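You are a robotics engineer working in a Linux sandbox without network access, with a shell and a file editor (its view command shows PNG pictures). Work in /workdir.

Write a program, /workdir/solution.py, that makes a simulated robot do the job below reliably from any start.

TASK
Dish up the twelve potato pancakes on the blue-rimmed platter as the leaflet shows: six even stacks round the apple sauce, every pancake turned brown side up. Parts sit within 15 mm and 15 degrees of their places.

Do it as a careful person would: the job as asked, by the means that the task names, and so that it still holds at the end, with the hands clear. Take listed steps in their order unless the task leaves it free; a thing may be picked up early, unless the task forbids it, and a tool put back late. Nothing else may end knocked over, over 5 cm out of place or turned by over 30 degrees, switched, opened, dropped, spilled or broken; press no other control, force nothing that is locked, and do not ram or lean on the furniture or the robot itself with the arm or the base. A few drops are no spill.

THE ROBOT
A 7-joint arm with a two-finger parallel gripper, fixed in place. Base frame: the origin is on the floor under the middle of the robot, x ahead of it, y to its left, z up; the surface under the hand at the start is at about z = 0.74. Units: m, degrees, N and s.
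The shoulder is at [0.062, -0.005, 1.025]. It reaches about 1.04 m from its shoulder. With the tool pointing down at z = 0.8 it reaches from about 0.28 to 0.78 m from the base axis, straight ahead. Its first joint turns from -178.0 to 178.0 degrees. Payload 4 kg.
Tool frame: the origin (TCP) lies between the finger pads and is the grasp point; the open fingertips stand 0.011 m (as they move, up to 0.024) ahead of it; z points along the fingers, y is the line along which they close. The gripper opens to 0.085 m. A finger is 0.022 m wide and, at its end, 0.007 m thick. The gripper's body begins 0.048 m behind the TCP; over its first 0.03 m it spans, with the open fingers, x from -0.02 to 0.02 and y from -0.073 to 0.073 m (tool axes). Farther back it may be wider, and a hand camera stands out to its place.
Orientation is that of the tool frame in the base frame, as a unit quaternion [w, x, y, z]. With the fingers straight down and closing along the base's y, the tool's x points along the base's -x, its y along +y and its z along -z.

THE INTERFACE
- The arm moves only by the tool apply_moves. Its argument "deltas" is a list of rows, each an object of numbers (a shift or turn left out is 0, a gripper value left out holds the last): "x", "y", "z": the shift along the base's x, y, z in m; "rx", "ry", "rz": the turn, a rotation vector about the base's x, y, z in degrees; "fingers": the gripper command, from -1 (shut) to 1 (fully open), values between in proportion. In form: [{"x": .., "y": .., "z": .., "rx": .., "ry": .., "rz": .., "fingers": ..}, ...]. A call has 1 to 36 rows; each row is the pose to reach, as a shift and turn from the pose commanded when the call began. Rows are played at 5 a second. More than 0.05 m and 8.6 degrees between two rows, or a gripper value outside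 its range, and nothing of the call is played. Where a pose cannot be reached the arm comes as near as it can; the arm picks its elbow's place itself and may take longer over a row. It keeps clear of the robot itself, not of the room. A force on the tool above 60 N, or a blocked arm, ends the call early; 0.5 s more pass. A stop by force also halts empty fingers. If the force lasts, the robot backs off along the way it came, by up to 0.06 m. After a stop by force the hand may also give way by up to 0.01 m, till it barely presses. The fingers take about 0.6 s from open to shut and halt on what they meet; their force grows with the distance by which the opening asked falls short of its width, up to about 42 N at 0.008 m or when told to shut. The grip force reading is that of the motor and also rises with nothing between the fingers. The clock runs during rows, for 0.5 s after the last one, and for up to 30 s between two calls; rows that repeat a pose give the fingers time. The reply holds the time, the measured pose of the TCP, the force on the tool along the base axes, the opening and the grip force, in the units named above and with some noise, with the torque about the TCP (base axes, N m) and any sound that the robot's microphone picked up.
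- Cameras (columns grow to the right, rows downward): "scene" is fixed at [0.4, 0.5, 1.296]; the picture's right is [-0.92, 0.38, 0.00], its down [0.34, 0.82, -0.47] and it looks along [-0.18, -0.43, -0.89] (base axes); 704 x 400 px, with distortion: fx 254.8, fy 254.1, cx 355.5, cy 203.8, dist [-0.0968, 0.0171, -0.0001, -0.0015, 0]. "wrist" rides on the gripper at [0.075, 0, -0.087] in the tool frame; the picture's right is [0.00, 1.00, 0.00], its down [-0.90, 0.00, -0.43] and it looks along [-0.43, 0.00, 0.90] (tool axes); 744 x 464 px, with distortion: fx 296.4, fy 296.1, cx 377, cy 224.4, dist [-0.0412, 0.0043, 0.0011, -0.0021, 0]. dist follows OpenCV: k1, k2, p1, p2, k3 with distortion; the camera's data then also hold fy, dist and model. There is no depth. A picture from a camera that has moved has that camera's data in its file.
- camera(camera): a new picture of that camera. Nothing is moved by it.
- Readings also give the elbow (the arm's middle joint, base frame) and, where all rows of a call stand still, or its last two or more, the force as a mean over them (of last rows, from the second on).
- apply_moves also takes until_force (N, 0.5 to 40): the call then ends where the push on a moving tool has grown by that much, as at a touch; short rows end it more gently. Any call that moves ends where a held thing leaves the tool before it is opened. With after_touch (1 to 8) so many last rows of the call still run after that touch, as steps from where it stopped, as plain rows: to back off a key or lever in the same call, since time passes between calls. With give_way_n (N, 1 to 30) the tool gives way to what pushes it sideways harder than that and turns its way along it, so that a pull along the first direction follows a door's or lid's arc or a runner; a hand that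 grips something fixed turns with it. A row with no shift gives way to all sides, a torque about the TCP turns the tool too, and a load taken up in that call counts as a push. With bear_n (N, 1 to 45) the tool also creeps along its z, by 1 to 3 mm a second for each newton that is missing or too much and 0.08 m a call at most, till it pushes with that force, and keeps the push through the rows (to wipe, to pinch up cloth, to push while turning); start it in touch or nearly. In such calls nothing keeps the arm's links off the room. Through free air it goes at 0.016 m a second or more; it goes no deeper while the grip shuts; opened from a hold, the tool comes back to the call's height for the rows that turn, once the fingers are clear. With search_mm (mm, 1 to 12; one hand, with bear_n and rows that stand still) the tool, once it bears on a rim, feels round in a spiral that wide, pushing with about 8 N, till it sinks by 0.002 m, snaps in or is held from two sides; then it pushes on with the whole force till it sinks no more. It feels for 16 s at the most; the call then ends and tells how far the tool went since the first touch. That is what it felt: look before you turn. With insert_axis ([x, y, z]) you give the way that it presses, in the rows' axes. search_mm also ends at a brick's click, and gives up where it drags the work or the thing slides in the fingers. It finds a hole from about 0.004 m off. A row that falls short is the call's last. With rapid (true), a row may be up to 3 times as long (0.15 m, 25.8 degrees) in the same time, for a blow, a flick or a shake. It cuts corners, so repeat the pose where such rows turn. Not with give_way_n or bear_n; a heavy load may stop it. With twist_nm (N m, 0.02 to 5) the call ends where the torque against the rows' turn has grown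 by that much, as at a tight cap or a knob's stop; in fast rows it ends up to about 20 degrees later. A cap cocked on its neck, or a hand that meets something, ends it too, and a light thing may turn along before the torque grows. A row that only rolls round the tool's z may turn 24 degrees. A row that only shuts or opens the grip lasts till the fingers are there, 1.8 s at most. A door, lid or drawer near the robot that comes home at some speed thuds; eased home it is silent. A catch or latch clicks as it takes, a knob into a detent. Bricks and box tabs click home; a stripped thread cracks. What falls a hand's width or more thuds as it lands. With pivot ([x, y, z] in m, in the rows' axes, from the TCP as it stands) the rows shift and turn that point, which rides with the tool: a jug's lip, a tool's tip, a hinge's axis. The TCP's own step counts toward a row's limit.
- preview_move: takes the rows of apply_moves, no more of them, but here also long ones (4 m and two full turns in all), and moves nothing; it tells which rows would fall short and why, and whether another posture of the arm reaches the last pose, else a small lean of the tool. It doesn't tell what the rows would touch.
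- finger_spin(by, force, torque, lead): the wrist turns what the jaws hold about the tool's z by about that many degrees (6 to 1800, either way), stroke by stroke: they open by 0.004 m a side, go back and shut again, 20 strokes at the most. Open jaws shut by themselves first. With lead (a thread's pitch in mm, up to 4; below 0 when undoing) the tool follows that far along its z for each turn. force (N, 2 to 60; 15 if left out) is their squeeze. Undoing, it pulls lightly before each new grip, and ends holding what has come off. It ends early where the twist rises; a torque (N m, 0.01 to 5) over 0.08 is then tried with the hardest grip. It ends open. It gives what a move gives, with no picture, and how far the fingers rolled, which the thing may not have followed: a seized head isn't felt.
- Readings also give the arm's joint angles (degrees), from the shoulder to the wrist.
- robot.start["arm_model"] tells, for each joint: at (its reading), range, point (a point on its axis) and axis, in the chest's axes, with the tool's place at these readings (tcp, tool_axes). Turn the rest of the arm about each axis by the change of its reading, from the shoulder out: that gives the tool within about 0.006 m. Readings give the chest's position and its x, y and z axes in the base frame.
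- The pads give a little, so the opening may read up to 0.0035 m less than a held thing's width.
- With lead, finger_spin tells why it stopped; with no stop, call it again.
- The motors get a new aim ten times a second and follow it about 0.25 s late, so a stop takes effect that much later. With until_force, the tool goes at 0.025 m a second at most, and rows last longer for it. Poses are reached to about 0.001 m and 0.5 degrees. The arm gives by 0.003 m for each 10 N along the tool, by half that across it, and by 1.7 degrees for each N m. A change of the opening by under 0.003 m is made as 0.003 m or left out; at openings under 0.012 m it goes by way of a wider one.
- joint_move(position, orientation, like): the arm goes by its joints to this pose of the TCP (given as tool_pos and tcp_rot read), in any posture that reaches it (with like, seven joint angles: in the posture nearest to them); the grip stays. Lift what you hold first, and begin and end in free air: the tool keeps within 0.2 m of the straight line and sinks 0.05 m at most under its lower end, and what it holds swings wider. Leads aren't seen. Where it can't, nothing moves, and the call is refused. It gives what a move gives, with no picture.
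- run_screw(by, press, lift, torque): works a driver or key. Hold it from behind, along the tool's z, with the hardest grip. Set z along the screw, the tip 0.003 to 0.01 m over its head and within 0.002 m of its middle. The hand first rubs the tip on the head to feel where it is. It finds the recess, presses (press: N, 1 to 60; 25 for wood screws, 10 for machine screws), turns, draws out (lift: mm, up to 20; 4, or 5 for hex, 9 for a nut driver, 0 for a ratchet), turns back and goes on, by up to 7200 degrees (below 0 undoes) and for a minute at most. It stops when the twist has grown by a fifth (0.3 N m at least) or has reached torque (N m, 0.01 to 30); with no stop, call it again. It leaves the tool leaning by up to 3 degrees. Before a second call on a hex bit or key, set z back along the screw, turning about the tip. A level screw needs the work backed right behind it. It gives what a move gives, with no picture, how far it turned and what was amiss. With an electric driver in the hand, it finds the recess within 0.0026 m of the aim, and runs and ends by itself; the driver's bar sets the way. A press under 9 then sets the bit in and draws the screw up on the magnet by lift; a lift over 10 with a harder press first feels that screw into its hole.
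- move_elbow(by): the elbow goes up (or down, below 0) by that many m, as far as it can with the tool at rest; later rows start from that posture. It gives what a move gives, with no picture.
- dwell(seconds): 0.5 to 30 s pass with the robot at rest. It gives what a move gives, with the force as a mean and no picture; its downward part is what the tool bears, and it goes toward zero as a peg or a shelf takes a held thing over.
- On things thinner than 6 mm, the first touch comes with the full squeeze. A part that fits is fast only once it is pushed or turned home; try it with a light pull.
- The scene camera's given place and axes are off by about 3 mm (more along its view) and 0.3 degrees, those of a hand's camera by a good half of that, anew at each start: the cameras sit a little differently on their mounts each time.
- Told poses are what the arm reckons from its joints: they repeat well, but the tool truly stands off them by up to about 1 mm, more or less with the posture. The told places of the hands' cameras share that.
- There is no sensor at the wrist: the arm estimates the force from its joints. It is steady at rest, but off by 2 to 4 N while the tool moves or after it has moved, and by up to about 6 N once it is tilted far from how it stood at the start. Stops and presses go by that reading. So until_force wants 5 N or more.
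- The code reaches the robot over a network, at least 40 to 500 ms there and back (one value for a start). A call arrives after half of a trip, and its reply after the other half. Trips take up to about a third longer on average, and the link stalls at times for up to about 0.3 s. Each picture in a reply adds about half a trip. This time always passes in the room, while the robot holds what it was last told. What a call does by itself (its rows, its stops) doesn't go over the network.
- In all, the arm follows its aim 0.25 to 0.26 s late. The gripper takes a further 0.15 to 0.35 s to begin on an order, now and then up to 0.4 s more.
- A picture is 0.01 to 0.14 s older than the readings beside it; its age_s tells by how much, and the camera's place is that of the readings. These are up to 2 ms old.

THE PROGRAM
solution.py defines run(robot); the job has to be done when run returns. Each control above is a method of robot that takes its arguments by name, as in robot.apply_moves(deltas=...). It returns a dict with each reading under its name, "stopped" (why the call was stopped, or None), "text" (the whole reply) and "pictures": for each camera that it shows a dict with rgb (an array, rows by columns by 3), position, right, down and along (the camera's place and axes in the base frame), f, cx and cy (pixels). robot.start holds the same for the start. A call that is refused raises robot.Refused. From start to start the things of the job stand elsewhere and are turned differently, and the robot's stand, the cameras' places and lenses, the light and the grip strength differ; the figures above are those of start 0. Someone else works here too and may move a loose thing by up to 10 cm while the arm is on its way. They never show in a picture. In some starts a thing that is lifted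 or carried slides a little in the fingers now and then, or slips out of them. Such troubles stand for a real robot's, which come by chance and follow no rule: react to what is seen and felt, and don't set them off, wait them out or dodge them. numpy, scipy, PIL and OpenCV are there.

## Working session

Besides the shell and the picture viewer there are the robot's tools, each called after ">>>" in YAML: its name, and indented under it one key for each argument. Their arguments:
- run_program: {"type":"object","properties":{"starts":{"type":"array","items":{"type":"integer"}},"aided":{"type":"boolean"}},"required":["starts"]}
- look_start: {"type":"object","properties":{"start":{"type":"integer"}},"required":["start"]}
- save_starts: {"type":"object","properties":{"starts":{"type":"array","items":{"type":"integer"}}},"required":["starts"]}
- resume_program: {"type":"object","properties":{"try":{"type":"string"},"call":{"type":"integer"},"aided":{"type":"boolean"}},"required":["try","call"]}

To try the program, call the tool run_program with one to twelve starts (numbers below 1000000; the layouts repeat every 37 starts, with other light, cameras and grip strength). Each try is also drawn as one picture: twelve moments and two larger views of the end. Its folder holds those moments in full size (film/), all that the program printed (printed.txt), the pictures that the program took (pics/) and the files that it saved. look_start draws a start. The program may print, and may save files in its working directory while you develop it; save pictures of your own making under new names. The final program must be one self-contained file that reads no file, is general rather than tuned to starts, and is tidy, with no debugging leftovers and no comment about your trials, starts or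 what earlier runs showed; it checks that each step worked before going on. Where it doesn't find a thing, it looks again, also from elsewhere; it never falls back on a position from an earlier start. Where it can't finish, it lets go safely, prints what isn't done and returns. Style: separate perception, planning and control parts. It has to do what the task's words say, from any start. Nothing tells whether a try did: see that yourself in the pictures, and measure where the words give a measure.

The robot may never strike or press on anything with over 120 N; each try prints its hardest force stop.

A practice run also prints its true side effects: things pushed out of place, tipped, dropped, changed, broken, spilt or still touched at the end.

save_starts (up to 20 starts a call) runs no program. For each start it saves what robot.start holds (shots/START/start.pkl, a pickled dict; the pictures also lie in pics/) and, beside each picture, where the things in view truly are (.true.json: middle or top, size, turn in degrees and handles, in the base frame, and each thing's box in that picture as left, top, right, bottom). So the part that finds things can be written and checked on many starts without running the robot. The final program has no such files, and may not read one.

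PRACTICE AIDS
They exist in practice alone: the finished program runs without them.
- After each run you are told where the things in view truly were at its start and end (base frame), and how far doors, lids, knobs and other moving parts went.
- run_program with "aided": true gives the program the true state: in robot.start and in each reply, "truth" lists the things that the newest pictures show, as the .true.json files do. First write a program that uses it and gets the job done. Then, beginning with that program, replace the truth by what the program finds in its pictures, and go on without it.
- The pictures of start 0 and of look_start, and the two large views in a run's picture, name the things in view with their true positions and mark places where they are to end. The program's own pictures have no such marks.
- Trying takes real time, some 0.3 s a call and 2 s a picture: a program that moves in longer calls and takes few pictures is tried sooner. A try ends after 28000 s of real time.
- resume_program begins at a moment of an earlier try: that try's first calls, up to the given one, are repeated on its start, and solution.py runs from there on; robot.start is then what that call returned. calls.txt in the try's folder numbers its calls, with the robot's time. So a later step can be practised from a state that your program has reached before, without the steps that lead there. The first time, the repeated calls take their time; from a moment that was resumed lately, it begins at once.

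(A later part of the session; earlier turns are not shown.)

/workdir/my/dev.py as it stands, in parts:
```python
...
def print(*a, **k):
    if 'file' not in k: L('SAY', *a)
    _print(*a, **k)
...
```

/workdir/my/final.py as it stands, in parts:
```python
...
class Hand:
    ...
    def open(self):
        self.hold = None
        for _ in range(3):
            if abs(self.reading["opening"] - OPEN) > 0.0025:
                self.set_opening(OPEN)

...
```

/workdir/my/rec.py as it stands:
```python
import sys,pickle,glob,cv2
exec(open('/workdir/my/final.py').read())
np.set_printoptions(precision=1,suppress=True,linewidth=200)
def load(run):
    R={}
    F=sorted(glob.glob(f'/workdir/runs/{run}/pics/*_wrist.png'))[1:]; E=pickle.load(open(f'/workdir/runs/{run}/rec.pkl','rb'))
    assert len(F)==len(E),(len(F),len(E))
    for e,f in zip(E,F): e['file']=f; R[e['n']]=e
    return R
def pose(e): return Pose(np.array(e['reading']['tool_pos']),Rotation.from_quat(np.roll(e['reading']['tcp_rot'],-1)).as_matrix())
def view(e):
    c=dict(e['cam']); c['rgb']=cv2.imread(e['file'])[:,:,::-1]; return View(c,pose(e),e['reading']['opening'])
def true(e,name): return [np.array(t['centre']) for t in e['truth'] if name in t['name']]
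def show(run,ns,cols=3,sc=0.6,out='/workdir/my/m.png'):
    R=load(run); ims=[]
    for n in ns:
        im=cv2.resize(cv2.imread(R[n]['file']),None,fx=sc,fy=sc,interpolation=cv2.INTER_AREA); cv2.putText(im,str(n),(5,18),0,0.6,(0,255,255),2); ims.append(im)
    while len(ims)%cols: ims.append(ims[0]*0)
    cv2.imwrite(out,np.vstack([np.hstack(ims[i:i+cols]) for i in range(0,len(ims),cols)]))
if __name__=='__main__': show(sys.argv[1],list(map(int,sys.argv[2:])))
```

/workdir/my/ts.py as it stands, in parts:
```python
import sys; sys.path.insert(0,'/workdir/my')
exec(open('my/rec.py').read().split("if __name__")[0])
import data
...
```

```bash
cd /workdir; cat > my/picks.py <<'EOF'
import sys,re,numpy as np,glob
for f in sorted(sum([glob.glob(f'/workdir/runs/{p}/log.txt') for p in sys.argv[1:]],[])):
    L=open(f).read().split('\n'); print(f.split('/')[-2])
    for i,l in enumerate(L):
        if 'plan_pancake' in l and 'None' not in l:
            m=re.search(r'^(\d+).*tilt (\S+) holdtilt (\S+) cost (\S+) (\w+) \[(.*)\]',l); goal=np.array(m[6].split(),float)
            rd=[];fits=[];end=''
            for k in L[i+1:i+40]:
                if 'find_food' in k or 'plan_pancake' in k: break
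                if 'SAY' in k: end=k.split('because')[-1][:40]; break
                if 'fit_in_hand' in k: fits.append(re.sub(r'\s+',' ',k.split('fit_in_hand')[1].split('(')[0]))
                r=re.search(r'\. (\w+) \[(.*?)\] .* F \[(.*?)\] op (\S+) (\S+)(.*)',k)
                if r: rd.append((r[1],1000*np.array(eval(r[2])),np.array(eval(r[3])),float(r[4]),float(r[5]),'stopped' in r[6]))
            so=[j for j,r in enumerate(rd) if r[0]=='set_opening']
            if not so: print(m[1],m[5],end); continue
            a=rd[so[0]-1]; j=so[0]
            while j+1<len(rd) and rd[j+1][0]=='set_opening': j+=1
            b=rd[j]
            print('%s %s t%s/%s z%.0f dz %.1f %.1f F %.1f %.1f g %.1f n%d'%(m[1],m[5][:4],m[2],m[3],goal[2],a[1][2]-goal[2],b[1][2]-goal[2],a[2][2],b[2][2],b[4],j-so[0]+1),'|'.join(fits[:2]),end)
EOF
python3 my/picks.py '009_*'
```

```text
009_start0
37 plat t20/-20 z783 dz -0.3 1.1 F -0.9 2.1 g 4.3 n2  [-1.7 4.1 2.4] true [0.7 0. 2. ] tilt 4 | [-1.5 3.5 0.4] true [0.8 0. 1.4] tilt 4  
58 plat t10/-10 z782 dz 0.3 1.3 F 0.1 1.9 g 5.0 n2  [-1.7 3.8 2. ] true [-0.6 0.2 1.4] tilt 0 | [-2.6 5. 0.8] true [0.7 0.1 1.3] tilt 0  
79 plat t19/40 z779 dz 0.1 0.9 F 0.7 3.2 g 4.3 n2  [-0.7 4.4 -0.5] true [-0.8 -0.7 3. ] tilt 36 | [-1.8 5.7 0.6] true [-1. -0.4 2.8] tilt 1  
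100 plat t10/-10 z782 dz 0.0 1.2 F 0.3 2.6 g 4.4 n2  [-2.2 5.6 2.9] true [ 1. -0.1 1.1] tilt 0 | [-2.3 5.5 -0.6] true [ 0.9 -0.5 1.5] tilt 0  
121 plat t10/10 z782 dz 0.2 1.0 F 1.3 2.6 g 3.9 n2  [-2.3 4.9 2.3] true [-0.8 0. 0.9] tilt 0 | [-3.2 4.6 0.1] true [-0.7 0.2 1.4] tilt 0  
142 plat t23/10 z776 dz 0.5 3.8 F -1.7 3.0 g 2.7 n2  [ 2.3 2.3 -10. ] true [ 0.9 -2. 5.1] tilt 32   the load slipped out of the fingers.
170 plat t20/20 z765 dz -0.1 1.3 F -2.2 0.0 g 4.6 n2  [-1.1 3.8 0.2] true [-1.1 -0.2 1. ] tilt 0 | [-1.2 4.3 -0.7] true [-0.3 0.1 1.2] tilt 0  
191 TURN t50/-50 z781 dz 0.7 1.5 F 0.4 2.2 g 4.5 n2  [ 3. -2. -5.1] true [0.5 0.6 1.7] tilt 180 | [ 1.5 2.1 -1.7] true [ 0.7 -0.4 2.9] tilt 66  
211 plat t10/-10 z782 dz -0.3 0.7 F -0.2 1.9 g 4.5 n2  [-1. 2.3 -2.1] true [-1. 0.2 0.9] tilt 0 | None true [-0.5 0.6 0.6] tilt 0  
232 TURN t45/-45 z782 dz 0.6 1.5 F -0.9 1.2 g 4.1 n2  [ 0.2 1.5 -0.5] true [ 0.7 -0.1 1.4] tilt 180 | [ 1. 1.1 -1.6] true [1.5 0.5 1.1] tilt 66  
250 plat t10/-10 z782 dz -0.1 0.7 F -0.8 1.7 g 4.2 n2  [-0.7 3.8 2.9] true [ 0.8 -0.1 0.6] tilt 0 | None true [ 2. -0.1 0.7] tilt 0  
271 TURN t45/-45 z782 dz 0.2 0.1 F 2.8 4.4 g 4.3 n4  [ 0.2 -0.5 -0.7] true [-2. 0.3 2.2] tilt 180 | [-0.9 0.7 -2.1] true [-1.2 -0.1 2. ] tilt 66  
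292 plat t10/-10 z782 dz 0.1 1.4 F 0.0 2.9 g 4.5 n2  [-0.7 3.6 0.3] true [0.5 0.2 1.3] tilt 0 | None true [ 0.4 -0.7 1.3] tilt 0  
313 TURN t50/-50 z781 dz 0.0 0.6 F -0.8 1.6 g 4.8 n4  [ 1. -0.3 -2. ] true [-0.2 -0.4 1.2] tilt 180 | [ 1.5 2.1 -2.4] true [-0.6 0.5 1.9] tilt 66  
335 plat t0/0 z781 dz 0.4 1.8 F -0.2 2.8 g 4.2 n2  [-1. 3.9 -0.3] true [-0.7 -0.3 1.8] tilt 0 | None true [-1.1 -0.3 2.3] tilt 0  
356 TURN t50/-50 z781 dz 0.6 0.4 F 0.0 2.8 g 4.4 n2  [ 0.5 0.7 -1.9] true [ 0.1 -0.3 0.6] tilt 180 | [ 0.4 1.6 -1.4] true [ 0.6 -0. 0.1] tilt 66  
375 plat t10/-10 z782 dz 0.3 1.2 F 0.8 3.2 g 4.2 n2  [-0.8 4.5 1.8] true [ 0.2 -0. 1.2] tilt 0 | [-0.5 6. -8.8] true [ 0.9 -0.3 4.7] tilt 5  
416 plat t1/-30 z778 dz 0.2 1.2 F 1.2 3.2 g 4.3 n3  [-0.5 3.9 1.2] true [-1. -0.7 3.3] tilt 28 | [-2. 2.2 0.7] true [-0.8 -0.6 3.2] tilt 4  
438 plat t10/-10 z794 dz -0.2 0.7 F 1.8 3.5 g 4.7 n2  [ 5.1 2.2 11.8] true [-2.5 -0.1 2.2] tilt 0 | [-3.4 1.1 -8.2] true [-2.2 -0.2 2.1] tilt 0  
009_start22
85 plat t10/-10 z782 dz 0.0 1.0 F 1.1 1.9 g 4.3 n2  [-0.9 1.2 1.8] true [-1.5 -0.1 1.3] tilt 0 | [-2.7 2.2 0.5] true [-0.8 0.4 1.3] tilt 0  
106 plat t7/20 z776 dz 0.3 1.1 F -1.5 1.3 g 3.9 n2  [0.1 1.8 2.1] true [-0.1 0.5 2.6] tilt 26 | [-0.1 2.3 -0.7] true [-0.5 0.1 2. ] tilt 1  
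127 plat t10/-10 z782 dz 0.1 1.3 F -0.3 2.4 g 3.8 n2  [-0.1 0.5 1.3] true [-0.2 0.2 1.4] tilt 0 | [-2.4 2.3 -0.2] true [-0.6 0.3 1.4] tilt 0   the load slipped out of the fingers.
160 plat t24/-20 z778 dz 0.2 1.0 F -1.4 1.6 g 3.4 n2  [-1.5 1.5 -0.2] true [-2.1 -0.1 3.3] tilt 39 | [-2.7 0.1 1.3] true [-1.6 -0.3 2.7] tilt 3  
181 plat t10/-10 z782 dz -0.3 0.6 F 0.2 2.6 g 4.2 n2  [-1.1 0.2 -1.3] true [-1.1 0. 0.8] tilt 0 | [-2.9 1.6 -2.2] true [-0.5 -0.2 1. ] tilt 0  
202 plat t6/-20 z775 dz 0.8 0.6 F -0.7 -2.5 g 0.0 n2   the fingers got no proper grip.
228 plat t10/-10 z764 dz 0.1 1.3 F 0.0 1.0 g 4.5 n2  [-0.9 2.6 0.1] true [ 0.2 -0.8 1.3] tilt 0 | [-2.4 3.7 -0.7] true [0.4 0. 1. ] tilt 1  
249 TURN t50/-50 z781 dz -0.3 0.5 F 0.1 0.6 g 4.3 n2  [-0.5 -0.9 2.3] true [-0. -0.4 0.8] tilt 180   the arm fell short of a pose.
286 TURN t50/-50 z781 dz -0.6 -0.1 F -1.3 -0.3 g 4.0 n2  [ 3. -1.9 -9.2] true [-0.4 -0.1 0.4] tilt 180 | [-0.4 0.8 -1.1] true [-1. 0.4 1. ] tilt 66  
312 plat t10/-10 z782 dz 0.0 1.5 F 0.5 2.6 g 4.1 n2  [-0.4 1.1 2.8] true [-1.5 -0.5 1.8] tilt 0 | None true [-1.5 0. 2.1] tilt 0  
333 TURN t50/-50 z781 dz 0.3 0.8 F 2.8 4.6 g 4.4 n2  [-1.2 -2. 3.1] true [-0.7 -0.3 2.1] tilt 180 | [-0.1 1.2 -0.9] true [-1.3 -0.2 1.8] tilt 66  
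353 plat t10/-10 z782 dz 0.1 1.2 F 0.9 3.0 g 4.5 n2  [-1.3 1.2 1.2] true [-1.7 -0.1 1.5] tilt 0   the load slipped out of the fingers.
382 plat t10/-20 z776 dz 0.6 1.3 F 0.1 2.2 g 3.6 n2  [-2.2 3.3 3. ] true [-1.9 0.4 3.7] tilt 26 | [-1.4 0.4 -0.8] true [-1.7 -0.2 3.9] tilt 5  
405 TURN t50/-50 z781 dz -0.2 0.3 F 0.7 1.9 g 4.0 n2  [ 1.4 -1. -1.8] true [ 1. -0.6 -0.8] tilt 180 | [ 0.2 1.2 -0.9] true [ 0.3 -0.3 -0.5] tilt 66  
427 platter  the fingers met something on their way 
448 TURN  the fingers met something on their way 
471 plat t0/0 z781 dz -0.0 1.0 F 0.6 4.0 g 4.2 n2  [-0.8 2.6 2.5] true [ 0.5 -0.4 1. ] tilt 0 | None true [1.1 1.1 1.1] tilt 0  
492 TURN t50/-50 z781 dz 0.7 1.6 F -1.0 1.8 g 4.8 n2  [ 1.5 -0.1 -2. ] true [0.8 0.3 1.6] tilt 180 | [ 3.1 0.9 -6. ] true [0.7 0.2 1.6] tilt 66   the load met something on its way down.
532 TURN t50/-50 z781 dz 0.0 1.0 F 1.1 0.7 g 4.6 n2  [ 3.2 -3.2 -4.3] true [0.2 0.3 1.2] tilt 180 | [ 1. 1.6 -1.7] true [-0.1 0.2 0.7] tilt 66  
552 plat t10/-10 z782 dz -0.4 0.4 F -0.1 2.1 g 4.9 n2  [-2.3 1.2 0. ] true [-1.9 -0.5 0.8] tilt 0 | [-2.8 0.4 -5.5] true [-1.4 0.2 1.2] tilt 1  
573 TURN t50/-50 z781 dz 0.3 1.1 F 1.5 1.7 g 4.3 n2  [ 0.5 0.6 -2.1] true [-0.4 0.5 2.2] tilt 180 | [ 0.7 1.8 -1.5] true [-0.9 -0.1 2.8] tilt 66  
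593 plat t10/-10 z782 dz 0.4 0.5 F 1.0 1.5 g 4.3 n2  [-1.6 1.1 0.9] true [-1.3 -0.4 0.7] tilt 0 | None true [-1.5 0.2 1.6] tilt 0  
614 plat t10/10 z764 dz 0.1 1.2 F -0.8 1.8 g 3.8 n2  [-1.4 2.7 -0.3] true [ 0.1 -0.2 1.2] tilt 0 | [0. 2.6 2.3] true [-0.8 0.1 0.6] tilt 0  
635 plat t10/-10 z794 dz -0.4 0.3 F 1.7 4.0 g 4.0 n2  [ 6.1 1.1 14. ] true [-0.6 0.2 1.4] tilt 0 | [-2.2 1.5 -3.5] true [-0.5 0.6 1.4] tilt 0  
009_start32
35 platter  the thing to take is not where it was s
57 plat t0/0 z781 dz 0.7 0.7 F -1.0 1.0 g 3.4 n6  [-2.4 4.2 1.8] true [ 0.1 -0.3 0.7] tilt 0 | [-3.4 3.7 -1. ] true [-0.3 0.1 0.2] tilt 0  
82 plat t0/0 z781 dz 0.2 1.5 F 0.9 3.7 g 4.3 n4  [-1.2 3.1 -0.4] true [-0.9 -0.1 1.5] tilt 0 | [-2.4 3.8 -1. ] true [-1.5 0.6 1.2] tilt 0  
105 plat t10/-10 z782 dz -0.1 1.4 F -0.2 1.8 g 4.5 n3  [-1.2 2.6 0. ] true [-0.4 -0.2 1.5] tilt 0 | [-1.9 3.8 -1.9] true [-0.1 0.4 1.2] tilt 1  
127 plat t0/0 z781 dz 0.4 1.7 F -0.1 2.4 g 5.2 n2  [-1.5 3.8 2.5] true [-2.2 -0.5 1.7] tilt 0 | [-1.4 3.4 -4.3] true [-1.5 -0.1 4.2] tilt 0  
150 plat t1/-30 z777 dz 0.6 1.5 F -1.2 1.1 g 3.6 n2  [-1.4 5.2 3.3] true [-0.6 0. 4.5] tilt 26 | [-0.8 2.7 0.7] true [-0.9 -0.4 4.1] tilt 5  
173 plat t16/30 z778 dz 0.0 1.2 F 0.0 2.4 g 3.3 n2  [-0.4 3. 2.3] true [-1.2 -0. 2.9] tilt 33 | [-1.4 5.8 -0.7] true [-0.9 0.1 5.4] tilt 6  
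197 plat t0/0 z763 dz -0.4 1.3 F -0.5 2.1 g 5.2 n2  [-2.2 3.8 1.3] true [ 0.4 -0.4 1.3] tilt 0 | None true [ 1. -0.1 0.8] tilt 0   the load met something on its way down.
233 plat t10/-10 z782 dz 0.4 -0.4 F -0.5 -0.9 g 3.3 n7  [-2.6 3. 0.9] true [ 0.1 -0.4 -0.4] tilt 0 | None true [ 0.8 0.2 -1.1] tilt 0  
259 TURN t50/-50 z781 dz -0.3 0.4 F -0.2 1.9 g 3.7 n2  [ 0.7 -0.4 -1. ] true [0.1 0.5 0.5] tilt 180 | [ 1.6 1.5 -1.7] true [0.4 0.1 0.3] tilt 66  
278 plat t0/0 z781 dz -0.2 1.2 F 1.2 1.9 g 5.6 n2  [-1.8 2.8 -1.3] true [-2. -0.2 1.2] tilt 0 | None true [-1.2 0.1 1.6] tilt 0  
299 TURN t50/-50 z781 dz -0.3 0.5 F 3.1 5.2 g 4.5 n2  [ 0.5 0. -1.6] true [ 0.2 -0.3 0.6] tilt 180 | [ 0.7 2. -7.2] true [-1.9 0.4 1.2] tilt 66  
318 plat t10/-10 z782 dz -0.1 0.5 F -0.1 2.3 g 3.9 n2  [-2.3 3.5 2.2] true [-0.8 0.2 0.7] tilt 0 | [-3.1 1.9 -6.5] true [-1.1 -0.4 1.3] tilt 0  
345 TURN t50/-50 z781 dz 0.1 0.6 F -1.5 0.0 g 3.2 n2  [-1.7 -2.2 5.7] true [-0. 0.3 1. ] tilt 180 | [ 2.8 2.2 -7.3] true [-0.5 -0.5 1.5] tilt 66  
366 plat t10/-10 z782 dz -0.3 0.7 F 2.9 3.4 g 3.9 n2  [-1.7 3.1 0.9] true [-0.6 -0.2 0.8] tilt 0 | None true [-0.7 0.3 1.3] tilt 0  
387 TURN t50/-50 z781 dz 0.6 0.5 F 1.5 0.6 g 8.2 n7   the fingers got no proper grip.
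418 TURN t50/-50 z781 dz 0.1 1.5 F 0.4 2.5 g 3.5 n2  [ 1.5 0.6 -2.7] true [-0. 0.5 2.4] tilt 180 | [ 1.4 2.1 -2. ] true [ 0.2 -0.2 2.8] tilt 66  
438 plat t10/-10 z782 dz 0.8 6.5 F -1.1 2.9 g 2.1 n7   the fingers got no proper grip.
470 plat t10/-10 z782 dz -0.6 0.1 F -1.1 -0.7 g 3.5 n3  [-2.1 2.7 3.3] true [-2. -0.3 0.5] tilt 0 | [-3.7 0.5 -1.4] true [-1.4 -0.3 -0.1] tilt 0  
494 TURN t50/-50 z781 dz -0.1 -1.1 F 2.8 1.4 g 2.1 n7   the fingers got no proper grip.
```

```bash
cd /workdir; awk '/set_opening|lower|SAY|plan_pancake/' runs/009_start32/log.txt | sed -E 's/\[[ 0-9-]+\] F/F/' | awk '($1>=57 && $1<=72)||($1>=82&&$1<=92)||($1>=197 && $1<=246)||($1>=387&&$1<=400)||($1>=438&&$1<=450)||($1>=494&&$1<=512)' | cut -c1-170; grep -n "^39[0-9]\|^44[0-9]" runs/009_start32/calls.txt | cut -c1-200 | head -30
```

```text
57 98s plan_pancake hd 0 tilt 0 holdtilt 0 cost 2.4 platter [237.9 492.2 780.6] (0.4s)
59 106s   . lower [0.2381, 0.4922, 0.7972] F [-1.0, -0.2, -0.7] op 0.0723 0.1  
61 109s   . lower [0.238, 0.4925, 0.7813] F [-1.7, 0.7, -1.0] op 0.0723 0.1  
62 112s   . set_opening [0.2378, 0.4925, 0.7808] F [-0.1, 1.1, 1.8] op 0.0508 2.9  stopped in row 4: the held thing left the tool; the commande
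63 113s   . set_opening [0.2378, 0.4925, 0.7808] F [-0.1, 1.0, 1.4] op 0.0508 1.7  
64 114s   . set_opening [0.2378, 0.4924, 0.7808] F [-0.1, 1.0, 1.4] op 0.0508 1.7  
65 116s   . set_opening [0.2378, 0.4925, 0.781] F [-1.5, 1.6, 0.5] op 0.0485 5.8  stopped in row 4: the held thing left the tool; the commande
66 117s   . set_opening [0.2378, 0.4926, 0.7813] F [-1.6, 1.3, 0.9] op 0.0472 3.4  
67 118s   . set_opening [0.2378, 0.4926, 0.7813] F [-1.6, 1.3, 1.0] op 0.0469 3.4  
72 128s   . lower [0.3335, 0.3691, 0.7703] F [-1.8, -0.5, -0.7] op 0.0469 2.8  
82 142s plan_pancake hd 90 tilt 0 holdtilt 0 cost 2.3 platter [639.5 158.7 780.6] (0.4s)
84 150s   . lower [0.6393, 0.1595, 0.7977] F [-0.2, 0.5, 0.3] op 0.0723 0.0  
86 154s   . lower [0.6396, 0.1589, 0.7808] F [-2.6, 0.6, 0.9] op 0.0723 0.0  
87 156s   . set_opening [0.6401, 0.1589, 0.7821] F [-2.9, 1.4, 3.7] op 0.0512 4.0  
88 157s   . set_opening [0.6401, 0.1589, 0.7821] F [-2.9, 1.4, 3.7] op 0.0512 4.7  
89 159s   . set_opening [0.6401, 0.1589, 0.7821] F [-2.9, 1.4, 3.7] op 0.0512 3.9  
90 160s   . set_opening [0.6401, 0.1589, 0.7821] F [-2.9, 1.4, 3.7] op 0.0512 4.3  
197 359s plan_pancake hd -50 tilt 0 holdtilt 0 cost 2.3 platter [660.9   4.6 762.6] (0.5s)
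199 366s   . lower [0.6608, 0.0048, 0.7797] F [-0.7, 1.2, -0.1] op 0.0723 0.1  
201 370s   . lower [0.6601, 0.004, 0.7622] F [-0.2, 0.0, -0.5] op 0.0723 0.0  
202 372s   . set_opening [0.6615, 0.0041, 0.7639] F [-2.2, 1.2, 1.8] op 0.0495 5.3  
203 374s   . set_opening [0.6615, 0.0041, 0.7639] F [-2.1, 1.3, 2.1] op 0.0495 5.2  
208 380s   . lower [0.4602, 0.2673, 0.8248] F [-1.8, 0.7, -1.5] op 0.0495 5.1  stopped in row 4: the force on the tool changed by as much a
208 380s SAY Looking again, because the load met something on its way down.
212 387s   . lower [0.5744, 0.1668, 0.7829] F [0.7, -0.2, -1.0] op 0.0495 4.7  
213 389s   . set_opening [0.5744, 0.1668, 0.7829] F [0.7, -0.2, -0.8] op 0.0719 0.0  
233 418s plan_pancake hd -50 tilt 10 holdtilt -10 cost 2.3 platter [576.7 165.4 782.2] (0.6s)
235 425s   . lower [0.5761, 0.1654, 0.799] F [1.0, -0.2, -1.7] op 0.0719 0.2  
237 429s   . lower [0.5771, 0.1657, 0.7826] F [0.7, 1.6, -0.5] op 0.0719 0.0  
238 431s   . set_opening [0.5766, 0.1654, 0.7824] F [-0.2, -0.4, -2.3] op 0.0512 2.9  stopped in row 4: the held thing left the tool; the commande
239 432s   . set_opening [0.5766, 0.1655, 0.7824] F [0.0, -0.4, -2.5] op 0.0508 1.6  
240 434s   . set_opening [0.5766, 0.1655, 0.7824] F [0.0, -0.4, -2.5] op 0.0508 2.0  
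241 436s   . set_opening [0.5766, 0.1655, 0.7817] F [0.2, 0.6, -1.2] op 0.0479 3.3  stopped in row 4: the held thing left the tool; the commande
242 437s   . set_opening [0.5766, 0.1655, 0.7818] F [0.2, 0.6, -1.0] op 0.0475 2.0  
243 438s   . set_opening [0.5766, 0.1655, 0.7818] F [0.2, 0.6, -0.8] op 0.0475 3.0  
244 440s   . set_opening [0.5766, 0.1655, 0.7818] F [0.2, 0.8, -0.9] op 0.0475 3.3  
387 704s plan_pancake hd 270 tilt 50 holdtilt -50 cost 2.7 TURN [615.2  77.6 781.3] (0.1s)
389 711s   . lower [0.6155, 0.0781, 0.7983] F [-0.9, -0.1, 1.3] op 0.0723 0.0  
391 714s   . lower [0.615, 0.0777, 0.7819] F [-0.2, -0.6, 1.5] op 0.0723 0.1  
392 716s   . set_opening [0.6152, 0.0774, 0.7829] F [-0.6, -0.9, 4.3] op 0.0492 6.2  
393 718s   . set_opening [0.6152, 0.0774, 0.7829] F [-0.6, -0.9, 4.4] op 0.0492 6.6  
394 720s   . set_opening [0.6148, 0.0775, 0.7811] F [0.5, -1.0, 0.9] op 0.0531 2.0  
395 721s   . set_opening [0.6148, 0.0775, 0.7812] F [0.5, -1.0, 1.0] op 0.0531 1.3  
396 722s   . set_opening [0.6148, 0.0775, 0.7811] F [0.6, -1.0, 0.9] op 0.0531 2.2  
397 724s   . set_opening [0.6148, 0.0775, 0.7811] F [0.6, -1.1, 0.9] op 0.0531 1.7  
398 725s   . set_opening [0.615, 0.0775, 0.7818] F [0.6, -0.8, 0.6] op 0.0525 8.2  stopped in row 4: the held thing left the tool; the commande
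398 725s SAY Looking again, because the fingers got no proper grip.
399 727s   . set_opening [0.6149, 0.0774, 0.7818] F [0.4, -1.1, 0.3] op 0.0729 0.0  
438 795s plan_pancake hd 100 tilt 10 holdtilt -10 cost 2.3 platter [209.8 532.4 782.2] (0.4s)
440 800s   . lower [0.21, 0.532, 0.799] F [-0.7, -0.3, -0.2] op 0.0729 0.1  
442 804s   . lower [0.2102, 0.533, 0.783] F [0.3, 0.2, -1.1] op 0.0729 0.0  
443 806s   . set_opening [0.2102, 0.5337, 0.7859] F [-0.9, 0.1, 2.9] op 0.0521 6.4  
444 807s   . set_opening [0.2102, 0.5337, 0.7859] F [-0.9, 0.1, 3.0] op 0.0521 6.6  
445 809s   . set_opening [0.2099, 0.5337, 0.7862] F [-1.8, 0.3, -0.1] op 0.0541 0.9  
446 810s   . set_opening [0.2101, 0.5337, 0.7861] F [-1.6, 0.6, 0.1] op 0.0541 1.9  
447 812s   . set_opening [0.2101, 0.5337, 0.7861] F [-1.3, 0.6, 0.0] op 0.0541 1.5  
448 813s   . set_opening [0.21, 0.5343, 0.7887] F [-0.9, 0.8, 2.7] op 0.0488 2.4  
449 815s   . set_opening [0.2101, 0.5343, 0.7887] F [-1.0, 0.7, 2.9] op 0.0488 2.1  
449 815s SAY Looking again, because the fingers got no proper grip.
450 817s   . set_opening [0.2101, 0.5342, 0.7889] F [-0.6, 2.4, -2.0] op 0.0723 0.1  
494 882s plan_pancake hd -80 tilt 50 holdtilt -50 cost 2.7 TURN [616.3  79.9 781.3] (0.1s)
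496 888s   . lower [0.6161, 0.08, 0.799] F [0.0, -0.2, 0.3] op 0.0723 0.0  
498 892s   . lower [0.6161, 0.0796, 0.7812] F [0.3, 0.0, 2.8] op 0.0723 0.1  
499 894s   . set_opening [0.6159, 0.0799, 0.7807] F [1.4, -0.3, 1.7] op 0.0505 2.2  stopped in row 4: the held thing left the tool; the commande
500 895s   . set_opening [0.6159, 0.0799, 0.7807] F [1.4, -0.4, 1.7] op 0.0502 1.3  
501 897s   . set_opening [0.6159, 0.0799, 0.7807] F [1.4, -0.4, 1.8] op 0.0502 1.7  
502 898s   . set_opening [0.6159, 0.0797, 0.7802] F [-0.5, -0.1, 1.6] op 0.0475 1.1  stopped in row 4: the held thing left the tool; the commande
503 900s   . set_opening [0.616, 0.0795, 0.7801] F [-0.5, -0.1, 1.8] op 0.0475 1.2  
504 902s   . set_opening [0.6161, 0.0789, 0.7802] F [-0.5, -1.2, 2.3] op 0.0446 3.0  stopped in row 4: the held thing left the tool; the commande
505 903s   . set_opening [0.6161, 0.0789, 0.7802] F [-0.9, -1.0, 1.4] op 0.0439 2.1  
505 903s SAY Looking again, because the fingers got no proper grip.
506 905s   . set_opening [0.6161, 0.0789, 0.7802] F [-1.0, -0.9, 1.1] op 0.0719 0.0  
390:390 710.7 s camera
391:391 714.5 s apply_moves
392:392 716.5 s apply_moves
393:393 717.9 s apply_moves
394:394 719.6 s apply_moves
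395:395 721.0 s apply_moves
396:396 722.4 s apply_moves
397:397 723.7 s apply_moves
398:398 725.4 s apply_moves
399:399 727.0 s apply_moves
440:440 800.0 s apply_moves
441:441 800.0 s camera
442:442 803.9 s apply_moves
443:443 805.8 s apply_moves
444:444 807.2 s apply_moves
445:445 809.0 s apply_moves
446:446 810.4 s apply_moves
447:447 811.7 s apply_moves
448:448 813.3 s apply_moves
449:449 814.7 s apply_moves
```

```bash
cd /workdir; python3 - <<'EOF'
exec(open('my/rec.py').read().split("if __name__")[0])
R=load('009_start32'); print(sorted(R))
ims=[]
for n in (60,68,71,236,245,390,497):
    if n not in R: continue
    im=cv2.imread(R[n]['file'])[180:400,260:490]; im=cv2.resize(im,None,fx=1.5,fy=1.5); cv2.putText(im,str(n),(5,18),0,0.6,(0,255,255),2); ims.append(im)
while len(ims)%4: ims.append(ims[0]*0)
cv2.imwrite('my/m.png',np.vstack([np.hstack(ims[i:i+4]) for i in range(0,len(ims),4)]))
for n in sorted(R):
    for t in R[n]['truth']:
        if 'fried' in t['name'] and (len(t)>7 or t['size'][:2]!=[0.058,0.058]): print(n,t); break
EOF
cat runs/009_start32/printed.txt | head -30
```

```text
[3, 5, 7, 9, 11, 13, 15, 18, 24, 29, 31, 33, 35, 38, 41, 43, 45, 47, 49, 51, 53, 55, 57, 60, 68, 71, 76, 78, 80, 82, 85, 91, 94, 99, 101, 103, 105, 108, 113, 116, 121, 123, 125, 127, 130, 134, 137, 139, 144, 146, 148, 150, 153, 157, 160, 162, 167, 169, 171, 173, 176, 180, 184, 186, 191, 193, 195, 197, 200, 204, 207, 211, 217, 219, 221, 223, 225, 227, 229, 231, 233, 236, 245, 248, 253, 255, 257, 259, 262, 266, 270, 276, 278, 281, 285, 288, 293, 295, 297, 299, 302, 306, 311, 316, 318, 321, 325, 328, 330, 332, 334, 339, 341, 343, 345, 348, 352, 357, 359, 364, 366, 369, 373, 376, 381, 383, 385, 387, 390, 402, 404, 406, 408, 410, 412, 414, 416, 418, 421, 425, 431, 436, 438, 441, 454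, 456, 458, 460, 462, 464, 466, 468, 470, 473, 478, 481, 483, 488, 490, 492, 494, 497, 509, 511, 513, 515, 517, 519, 521, 523, 525, 527, 529, 531, 533, 535, 537, 539, 541, 543, 545, 547, 549, 551, 553, 555, 557, 559, 561, 563, 565, 567, 569, 571, 573, 575, 577, 579, 581, 583, 585, 587, 589, 591, 593, 595, 597, 599, 601, 603, 605, 607, 609, 611, 613, 615, 617, 619, 621, 623, 625, 627, 629, 631, 633, 635, 637, 639, 641, 643, 645, 647]
Looking again, because the thing to take is not where it was seen.
Looking again, because the load met something on its way down.
Looking again, because the fingers got no proper grip.
Looking again, because the fingers got no proper grip.
Looking again, because the fingers got no proper grip.
Looking again, because no way to take hold.
Looking again, because no way to take hold.
Looking again, because no way to take hold.
Not done: 10 of 12 pancakes are in their places, brown side up.
EVAL n 12 worst mm 235 tilts 180 z [0.752, 0.764] cup [1] time 1127.9
```

View /workdir/my/m.png

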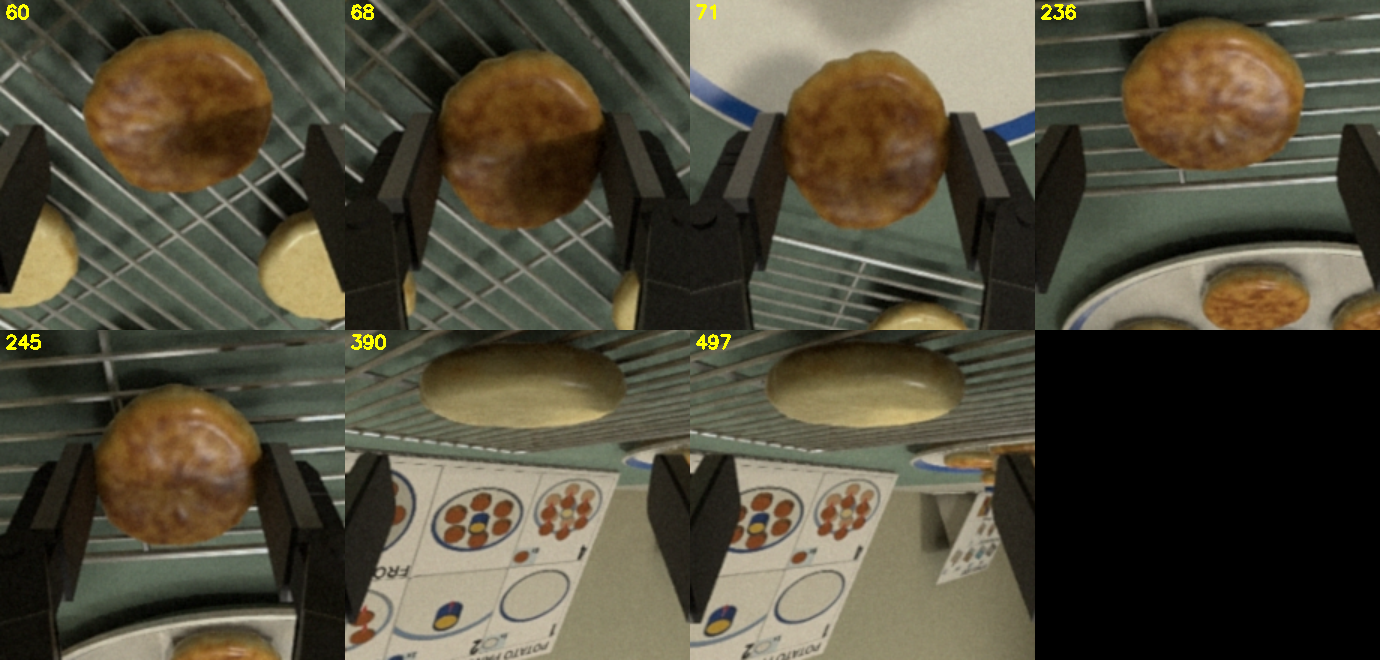

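```bash
cd /workdir; for r in 002_start1 004_start0 005_start0 006_start0; do echo == $r; grep -n -i -E "fingers|grip" runs/$r/solution.py | head -8 | cut -c1-200; grep -i -E "op|grip" runs/$r/printed.txt | cut -c1-160 | head -28; done; grep -h "left the tool" runs/009*/log.txt runs/008*/log.txt | sed -E 's/\[[ 0-9-]+\] F/F/' | cut -c1-140
```

```text
== 002_start1
== 004_start0
28:    def grip(s,w,n=4):
29:        s.last=s.r.apply_moves(deltas=[{'fingers':float(np.clip(w/0.085*2-1,-1,1))}]*n); s.show('grip %.4f'%w)
45:    a.grip(0.07)
49:        a.grip(w,5)
52:    a.go(a.p+[0,0,-0.04]); a.grip(0.07)
go 1.3 [0.55, 0.0509, 0.999] F [-0.4, -0.5, 0.3] op 0.0851 0.0 [25.8, 28.9, 32.3, 80.4, -15.3, 75.1, -172.9] None []
opening: 0.0851
dict_keys(['stopped', 'text', 'time_s', 'tool_pos', 'tcp_rot', 'force', 'torque', 'opening', 'grasp_force', 'joint angles', 'elbow', "joints allow a turn about 
dict_keys(['stopped', 'text', 'taken', 'truth', 'pictures'])
{'stopped': None, 'text': 'would fall short: row 1 (row 1: joint 7 at its end (1 is at the shoulder); short by 0.089 m and 0.0 degrees; no clear posture reaches
{'stopped': None, 'text': 'would fall short: row 1, 2 (row 1: joint 6, 7 at its end (1 is at the shoulder); short by 0.001 m and 47.0 degrees; another posture o
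go 4.2 [0.4999, 0.1993, 0.9508] F [-0.1, 0.6, 1.4] op 0.0851 0.1 [41.3, 52.8, 53.7, 61.5, -38.4, 107.6, -175.4] None []
go 6.9 [0.7197, 0.1697, 0.8498] F [-0.4, 0.1, -1.1] op 0.0851 0.0 [30.0, 69.1, 61.5, 40.2, -55.5, 89.3, -175.3] None []
go 9.5 [0.6692, -0.1015, 0.8504] F [0.2, 0.2, 1.1] op 0.0851 0.0 [14.8, 62.1, 62.0, 63.8, -52.6, 80.5, -141.4] None []
go 11.5 [0.5787, -0.0109, 0.8501] F [0.2, -1.1, 0.9] op 0.0851 0.1 [33.4, 54.0, 65.7, 89.5, -51.4, 70.6, -139.0] None []
go 13.1 [0.5797, -0.01, 0.7992] F [-0.2, -0.4, -0.1] op 0.0851 0.0 [31.8, 58.2, 61.9, 91.0, -55.0, 66.0, -136.5] None []
grip 0.0700 15.4 [0.5796, -0.0098, 0.7995] F [-0.3, -0.1, 0.0] op 0.07 0.0 [31.9, 58.1, 61.9, 91.0, -55.0, 65.9, -136.5] None []
go 17.6 [0.5792, -0.0094, 0.7743] F [-1.2, 0.6, 0.8] op 0.0703 0.1 [31.2, 60.1, 60.0, 91.8, -57.0, 63.4, -135.3] stopped in row 2: the force on the tool changed
opening: 0.0703
stopped in row 2: the force on the tool changed by as much as was asked; the commanded pose now lies on the row's line, as far along as the tool got
go 18.6 [0.5792, -0.0094, 0.7774] F [-0.2, 0.2, -0.4] op 0.0703 0.0 [31.3, 59.8, 60.2, 91.8, -56.7, 63.6, -135.5] None []
grip 0.0660 20.9 [0.5792, -0.0094, 0.777] F [-0.2, 0.4, -0.4] op 0.0661 0.0 [31.3, 59.9, 60.1, 91.8, -56.7, 63.6, -135.5] None []
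grip 0.0630 22.7 [0.5792, -0.0094, 0.7769] F [-0.1, 0.2, -0.3] op 0.0633 0.1 [31.3, 59.9, 60.1, 91.8, -56.7, 63.6, -135.5] None []
grip 0.0600 24.4 [0.5792, -0.0094, 0.777] F [-0.4, 0.3, 0.2] op 0.0605 0.7 [31.3, 59.9, 60.1, 91.8, -56.7, 63.6, -135.5] None []
grip 0.0570 26.2 [0.5794, -0.0093, 0.7776] F [-0.5, 0.5, 1.9] op 0.057 0.9 [31.3, 59.8, 60.1, 91.8, -56.7, 63.6, -135.5] None []
grip 0.0540 28.3 [0.5793, -0.0095, 0.7782] F [-0.7, 0.2, 3.7] op 0.0539 2.3 [31.3, 59.7, 60.2, 91.9, -56.7, 63.6, -135.4] None []
go 29.9 [0.5789, -0.0094, 0.8176] F [0.5, -0.7, -1.6] op 0.0536 1.8 [32.2, 56.2, 62.4, 90.6, -53.1, 67.1, -137.5] None []
go 32.5 [0.5794, -0.0089, 0.778] F [-0.9, -1.3, 0.2] op 0.0539 1.9 [31.1, 59.4, 59.6, 91.8, -56.2, 63.2, -135.8] stopped in row 2: the held thing left the tool;
grip 0.0700 34.5 [0.5794, -0.0089, 0.778] F [-0.8, -1.3, -1.0] op 0.0707 0.1 [31.1, 59.4, 59.6, 91.8, -56.2, 63.2, -135.8] None []
go 35.6 [0.5794, -0.0089, 0.8384] F [0.7, -0.1, -1.3] op 0.0707 0.1 [32.4, 54.1, 63.0, 89.5, -50.8, 68.7, -139.2] None []
go 38.9 [0.5018, 0.2006, 0.85] F [-1.7, -0.3, -0.5] op 0.0707 0.1 [61.7, 51.7, 67.1, 96.4, -51.2, 68.3, -160.9] None []
go 41.2 [0.4999, 0.2007, 0.79] F [-0.1, -0.4, -0.7] op 0.0707 0.1 [59.9, 56.5, 62.3, 99.3, -56.9, 62.0, -157.8] None []
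go 43.5 [0.5011, 0.201, 0.7645] F [-1.4, -1.6, 2.9] op 0.0616 1.4 [58.9, 58.7, 60.0, 99.9, -59.4, 59.3, -156.4] stopped in row 2: the force on the tool changed 
== 005_start0
28:    def grip(s,w,n=4):
29:        s.last=s.r.apply_moves(deltas=[{'fingers':float(np.clip(w/0.085*2-1,-1,1))}]*n); s.show('grip %.4f'%w)
50:    a.grip(0.072)
54:        a.grip(w,5)
56:    a.grip(0.072)
62:        a.grip(w,5)
67:    a.grip(0.072)
jm 8.6 [0.2171, 0.425, 1.0306] F [-3.1, -0.5, 2.6] op 0.0851 0.0 [2.5, 76.7, -69.5, 85.6, -20.6, 75.1, -8.2] None []
jm 14.8 [0.2171, 0.4242, 1.0305] F [-3.5, 0.3, 2.7] op 0.0851 0.0 [4.4, 72.4, -62.2, 85.5, -27.2, 78.2, 87.5] None []
jm 19.7 [0.2174, 0.4244, 1.0303] F [-2.8, -0.7, 3.3] op 0.0851 0.0 [0.7, 88.0, -85.9, 85.2, -3.6, 72.0, 156.3] None []
jm 23.0 [0.3801, 0.4317, 0.9501] F [-0.3, -1.6, -0.4] op 0.0851 0.0 [28.8, 43.8, -48.5, 74.0, 32.3, 76.0, 148.3] None []
grip 0.0720 25.0 [0.38, 0.4319, 0.9501] F [-0.2, -1.5, -0.5] op 0.0721 0.1 [28.8, 43.8, -48.6, 74.0, 32.3, 76.0, 148.2] None []
go 26.6 [0.3801, 0.4327, 0.7994] F [-0.8, -0.3, 1.0] op 0.0724 0.0 [30.7, 54.2, -42.4, 84.2, 40.3, 57.7, 141.7] None []
go 27.5 [0.3802, 0.4319, 0.7796] F [-1.0, -1.3, 1.0] op 0.0724 0.1 [31.0, 55.8, -41.3, 85.1, 41.6, 55.3, 140.8] None []
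grip 0.0620 29.5 [0.3801, 0.4318, 0.7798] F [-1.2, -0.8, 0.5] op 0.0619 0.0 [31.0, 55.8, -41.4, 85.1, 41.5, 55.3, 140.8] None []
grip 0.0580 31.4 [0.3801, 0.4318, 0.7798] F [-1.2, -0.8, 0.4] op 0.0581 0.0 [31.0, 55.8, -41.4, 85.1, 41.5, 55.3, 140.8] None []
grip 0.0550 33.2 [0.3798, 0.4317, 0.7803] F [-1.1, -0.8, 1.3] op 0.0556 1.1 [31.0, 55.7, -41.4, 85.1, 41.5, 55.4, 140.8] None []
grip 0.0520 35.4 [0.3799, 0.4317, 0.7805] F [-1.2, -1.3, 3.1] op 0.0525 3.1 [31.0, 55.7, -41.4, 85.1, 41.5, 55.4, 140.8] None []
grip 0.0490 37.4 [0.3795, 0.4312, 0.7808] F [-1.0, -0.7, 3.7] op 0.05 5.6 [31.0, 55.6, -41.4, 85.2, 41.5, 55.3, 140.7] None []
grip 0.0460 39.5 [0.3795, 0.4316, 0.7809] F [-0.9, -0.8, 3.4] op 0.0483 8.6 [31.0, 55.6, -41.4, 85.2, 41.5, 55.3, 140.7] None []
grip 0.0430 41.7 [0.3796, 0.4317, 0.7813] F [-1.1, -1.1, 4.8] op 0.0458 11.4 [31.0, 55.5, -41.4, 85.3, 41.5, 55.3, 140.7] None []
grip 0.0720 44.5 [0.3795, 0.4314, 0.7813] F [-0.4, -0.5, 0.0] op 0.0724 0.0 [30.9, 55.5, -41.4, 85.3, 41.5, 55.3, 140.7] None []
go 46.2 [0.3798, 0.4317, 0.8485] F [1.1, 0.1, -0.5] op 0.0724 0.0 [29.5, 50.3, -45.0, 82.2, 37.6, 63.0, 143.6] None []
go 49.6 [0.7143, 0.2531, 0.8499] F [-0.5, 0.6, -0.2] op 0.0724 0.1 [14.3, 70.7, -37.9, 26.8, 35.6, 87.7, 169.8] None []
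go 51.3 [0.7143, 0.2529, 0.7771] F [-0.8, -0.1, -0.6] op 0.0724 0.1 [13.0, 74.2, -36.7, 32.9, 36.2, 79.0, 167.8] None []
grip 0.0620 53.9 [0.7141, 0.253, 0.7766] F [-0.9, -0.1, -0.5] op 0.0623 0.1 [12.9, 74.2, -36.8, 33.1, 36.2, 78.9, 167.7] None []
grip 0.0580 56.0 [0.7141, 0.253, 0.7766] F [-0.6, -0.1, -0.3] op 0.0584 0.1 [12.9, 74.2, -36.8, 33.1, 36.2, 78.9, 167.8] None []
grip 0.0550 57.8 [0.7141, 0.253, 0.7766] F [-0.7, -0.2, -0.2] op 0.0553 0.1 [12.9, 74.2, -36.8, 33.1, 36.2, 78.9, 167.8] None []
grip 0.0520 59.6 [0.7142, 0.2529, 0.7768] F [-0.7, 0.0, 0.2] op 0.0536 19.5 [12.9, 74.2, -36.7, 33.1, 36.2, 78.9, 167.7] None []
go 61.2 [0.7141, 0.2531, 0.8164] F [-0.6, -0.2, -1.7] op 0.0536 20.0 [13.5, 71.9, -37.0, 30.4, 35.4, 83.3, 168.8] None []
go 63.7 [0.501, 0.2008, 0.8182] F [1.3, -0.7, -1.3] op 0.0536 19.5 [0.0, 46.3, -40.6, 95.8, 37.2, 51.9, 144.5] None []
go 66.6 [0.501, 0.2014, 0.7828] F [-1.2, -0.8, 0.2] op 0.0536 20.8 [1.4, 49.6, -38.2, 97.0, 39.9, 47.8, 142.4] stopped in row 2: the force on the tool changed b
grip 0.0720 69.1 [0.501, 0.2014, 0.7828] F [-1.2, -0.9, 0.1] op 0.0721 0.1 [1.4, 49.6, -38.2, 97.0, 39.9, 47.9, 142.4] None []
go 70.6 [0.5013, 0.2009, 0.8702] F [-0.6, -0.8, -0.3] op 0.0721 0.0 [-1.9, 42.3, -44.2, 92.7, 33.6, 58.9, 147.5] None []
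== 006_start0
28:    def grip(s,w,n=4):
29:        s.last=s.r.apply_moves(deltas=[{'fingers':float(np.clip(w/0.085*2-1,-1,1))}]*n); s.show('grip %.4f'%w)
86:        jm(p+UP*0.10,R); a.grip(0.072); go(p+UP*0.03); truth(c); go(p+UP*0.005); go(p); truth(c)
87:        a.grip(0.053,6)
88:        if a.last['grasp_force']<2.3: a.grip(0.050,5)
95:        a.grip(0.075,6); truth(c2)
jm 15.1 [0.3743, 0.4425, 0.8794] F [-0.2, 0.8, -1.1] op 0.0851 0.0 [78.7, 72.4, 14.8, 38.6, -150.9, -109.1, 50.5] None []
grip 0.0720 17.1 [0.3742, 0.4425, 0.8793] F [0.0, 0.5, -0.9] op 0.0721 0.0 [79.4, 72.2, 16.2, 39.3, -151.8, -108.3, 51.0] None []
go 18.3 [0.3732, 0.4425, 0.81] F [-0.6, -1.1, 0.3] op 0.0724 0.1 [79.3, 78.2, 15.7, 38.6, -153.4, -104.5, 47.1] None []
go 19.7 [0.3743, 0.4424, 0.7845] F [0.1, -0.7, -0.4] op 0.0724 0.0 [78.8, 80.8, 14.9, 37.3, -153.3, -103.6, 45.9] None []
go 20.6 [0.3742, 0.4421, 0.7789] F [0.2, 0.5, 1.6] op 0.0721 0.1 [78.7, 81.3, 14.7, 37.1, -153.3, -103.4, 45.7] None []
grip 0.0530 23.4 [0.3741, 0.4423, 0.7794] F [-0.2, 0.6, 2.6] op 0.0536 2.0 [78.7, 81.2, 14.7, 37.1, -153.3, -103.4, 45.7] None []
grip 0.0500 25.4 [0.3741, 0.4425, 0.7797] F [-0.2, 1.0, 2.3] op 0.0508 4.1 [78.8, 81.2, 14.7, 37.1, -153.3, -103.4, 45.7] None []
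go 27.0 [0.3743, 0.4425, 0.8289] F [-0.6, 0.1, -0.6] op 0.0508 3.7 [79.3, 76.3, 16.0, 39.3, -153.3, -105.1, 48.2] None []
go 31.0 [0.3692, 0.4132, 0.8327] F [-1.2, -0.1, -0.2] op 0.0508 3.6 [-12.8, 79.6, -72.9, 98.6, -152.5, -37.5, 71.8] None []
go 33.2 [0.3695, 0.4135, 0.7916] F [-3.5, 0.9, 1.1] op 0.0508 3.8 [-12.2, 83.3, -70.0, 98.7, -149.3, -34.4, 72.8] None []
grip 0.0750 36.5 [0.3698, 0.4133, 0.7916] F [-3.2, 0.8, 0.4] op 0.0756 0.0 [-12.3, 83.3, -70.0, 98.7, -149.3, -34.4, 72.8] None []
go 38.3 [0.3692, 0.4132, 0.8911] F [-2.1, -0.1, -0.9] op 0.0756 0.2 [-13.9, 75.1, -79.0, 98.8, -151.6, -41.3, 64.9] None []
jm 54.7 [0.3601, 0.4303, 0.8604] F [0.7, -1.8, 0.2] op 0.0756 0.0 [92.4, 62.0, 79.8, 86.9, 118.9, -82.7, 110.0] None []
jm 65.5 [0.5725, -0.0212, 0.8789] F [-1.9, 1.3, -1.2] op 0.0756 0.0 [-36.5, 47.2, -3.9, 105.0, -69.9, 63.0, 148.1] None []
grip 0.0720 67.1 [0.5723, -0.0211, 0.8788] F [-2.1, 1.5, -1.3] op 0.0724 0.1 [-36.5, 47.1, -3.9, 105.0, -69.9, 62.9, 148.1] None []
go 68.3 [0.5729, -0.0207, 0.8085] F [-1.5, 2.4, -0.8] op 0.0724 0.1 [-37.2, 56.4, -5.1, 104.0, -72.9, 59.5, 156.7] None []
go 69.7 [0.5721, -0.0216, 0.7851] F [-1.8, 1.5, 0.1] op 0.0724 0.1 [-37.5, 59.5, -5.3, 103.3, -73.8, 58.6, 159.2] None []
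go 70.6 [0.5728, -0.0208, 0.7795] F [-1.7, 1.3, -0.4] op 0.0724 0.0 [-37.4, 60.2, -5.4, 103.1, -74.1, 58.2, 159.8] None []
grip 0.0530 73.3 [0.5725, -0.0208, 0.7786] F [-1.3, 1.1, -0.6] op 0.056 0.1 [-37.5, 60.4, -5.4, 103.1, -74.1, 58.2, 159.9] stopped in row 6: the held thing left
grip 0.0500 75.2 [0.5728, -0.0213, 0.7797] F [-2.0, 0.6, 2.6] op 0.0508 4.7 [-37.6, 60.3, -5.5, 103.1, -74.0, 58.3, 159.9] None []
go 76.9 [0.5724, -0.02, 0.8278] F [-1.8, 1.4, -2.0] op 0.0508 3.7 [-37.4, 53.7, -5.4, 104.8, -72.0, 59.7, 154.4] None []
go 81.7 [0.6289, 0.0464, 0.8349] F [-2.2, -0.6, 1.0] op 0.0508 4.6 [23.7, 83.2, 27.2, 15.5, 11.2, 117.7, 51.5] None []
go 83.2 [0.629, 0.0466, 0.8351] F [-2.3, -0.5, 1.2] op 0.0508 4.6 [23.8, 83.2, 27.2, 15.5, 11.1, 117.7, 51.6] None []
grip 0.0750 86.3 [0.629, 0.0466, 0.835] F [-2.1, -0.7, 1.5] op 0.0756 0.0 [23.8, 83.2, 27.2, 15.5, 11.1, 117.7, 51.6] None []
go 88.0 [0.6279, 0.0457, 0.8682] F [-0.9, -1.1, 1.4] op 0.0756 0.1 [26.2, 80.0, 40.5, 18.9, 0.7, 117.4, 55.4] None []
jm 91.9 [0.6196, 0.0299, 0.86] F [-1.2, -0.7, -1.9] op 0.0756 0.0 [2.5, 43.8, -0.7, 76.7, 0.4, 59.8, 56.8] None []
jm 96.9 [0.2605, 0.2972, 0.8815] F [-1.2, -1.0, -0.9] op 0.0756 0.0 [85.0, 38.9, 1.3, 104.1, 34.7, 72.2, 29.9] None []
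grip 0.0720 98.4 [0.2607, 0.2972, 0.8816] F [-1.3, -0.9, -1.1] op 0.0724 0.0 [84.9, 38.9, 1.3, 104.1, 34.6, 72.2, 29.9] None []
150 316s   . slide [0.2757, 0.5507, 0.8026] F [-0.8, -0.3, -1.1] op 0.0497 0.0  stopped in row 3: the held thing left the tool; the commande
276 590s   . set_opening [0.3874, 0.4263, 0.7821] F [-1.4, -0.8, 3.1] op 0.0553 18.2  stopped in row 4: the held thing left the tool; the co
277 592s   . set_opening [0.3876, 0.4262, 0.7813] F [-1.7, -0.4, 2.2] op 0.0595 1.1  stopped in row 4: the held thing left the tool; the com
140 260s   . lower [0.5496, -0.0166, 0.7873] F [-3.4, 1.3, 0.4] op 0.05 0.1  stopped in row 11: the held thing left the tool; the command
207 397s   . set_opening [0.5652, -0.4358, 0.7754] F [-2.1, 1.5, -2.5] op 0.05 0.1  stopped in row 4: the held thing left the tool; the comm
362 711s   . swing [0.4582, 0.1283, 0.8355] F [-2.5, 1.9, 0.0] op 0.05 0.1 dq 19 err [-18.8  99.5  -0.7] the held thing left the tool; the c
62 112s   . set_opening [0.2378, 0.4925, 0.7808] F [-0.1, 1.1, 1.8] op 0.0508 2.9  stopped in row 4: the held thing left the tool; the comma
65 116s   . set_opening [0.2378, 0.4925, 0.781] F [-1.5, 1.6, 0.5] op 0.0485 5.8  stopped in row 4: the held thing left the tool; the comman
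238 431s   . set_opening [0.5766, 0.1654, 0.7824] F [-0.2, -0.4, -2.3] op 0.0512 2.9  stopped in row 4: the held thing left the tool; the co
241 436s   . set_opening [0.5766, 0.1655, 0.7817] F [0.2, 0.6, -1.2] op 0.0479 3.3  stopped in row 4: the held thing left the tool; the comm
398 725s   . set_opening [0.615, 0.0775, 0.7818] F [0.6, -0.8, 0.6] op 0.0525 8.2  stopped in row 4: the held thing left the tool; the comma
475 856s   . set_opening [0.2094, 0.5325, 0.782] F [-0.7, 0.2, 0.0] op 0.0535 1.6  stopped in row 4: the held thing left the tool; the comma
499 894s   . set_opening [0.6159, 0.0799, 0.7807] F [1.4, -0.3, 1.7] op 0.0505 2.2  stopped in row 4: the held thing left the tool; the comm
502 898s   . set_opening [0.6159, 0.0797, 0.7802] F [-0.5, -0.1, 1.6] op 0.0475 1.1  stopped in row 4: the held thing left the tool; the com
504 902s   . set_opening [0.6161, 0.0789, 0.7802] F [-0.5, -1.2, 2.3] op 0.0446 3.0  stopped in row 4: the held thing left the tool; the com
63 121s   . set_opening [0.3243, 0.3609, 0.7804] F [-0.5, -0.1, -0.1] op 0.0522 2.6  stopped in row 4: the held thing left the tool; the comgrep: runs/002_start1/solution.py: No such file or directory
grep: runs/002_start1/printed.txt: No such file or directory
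```

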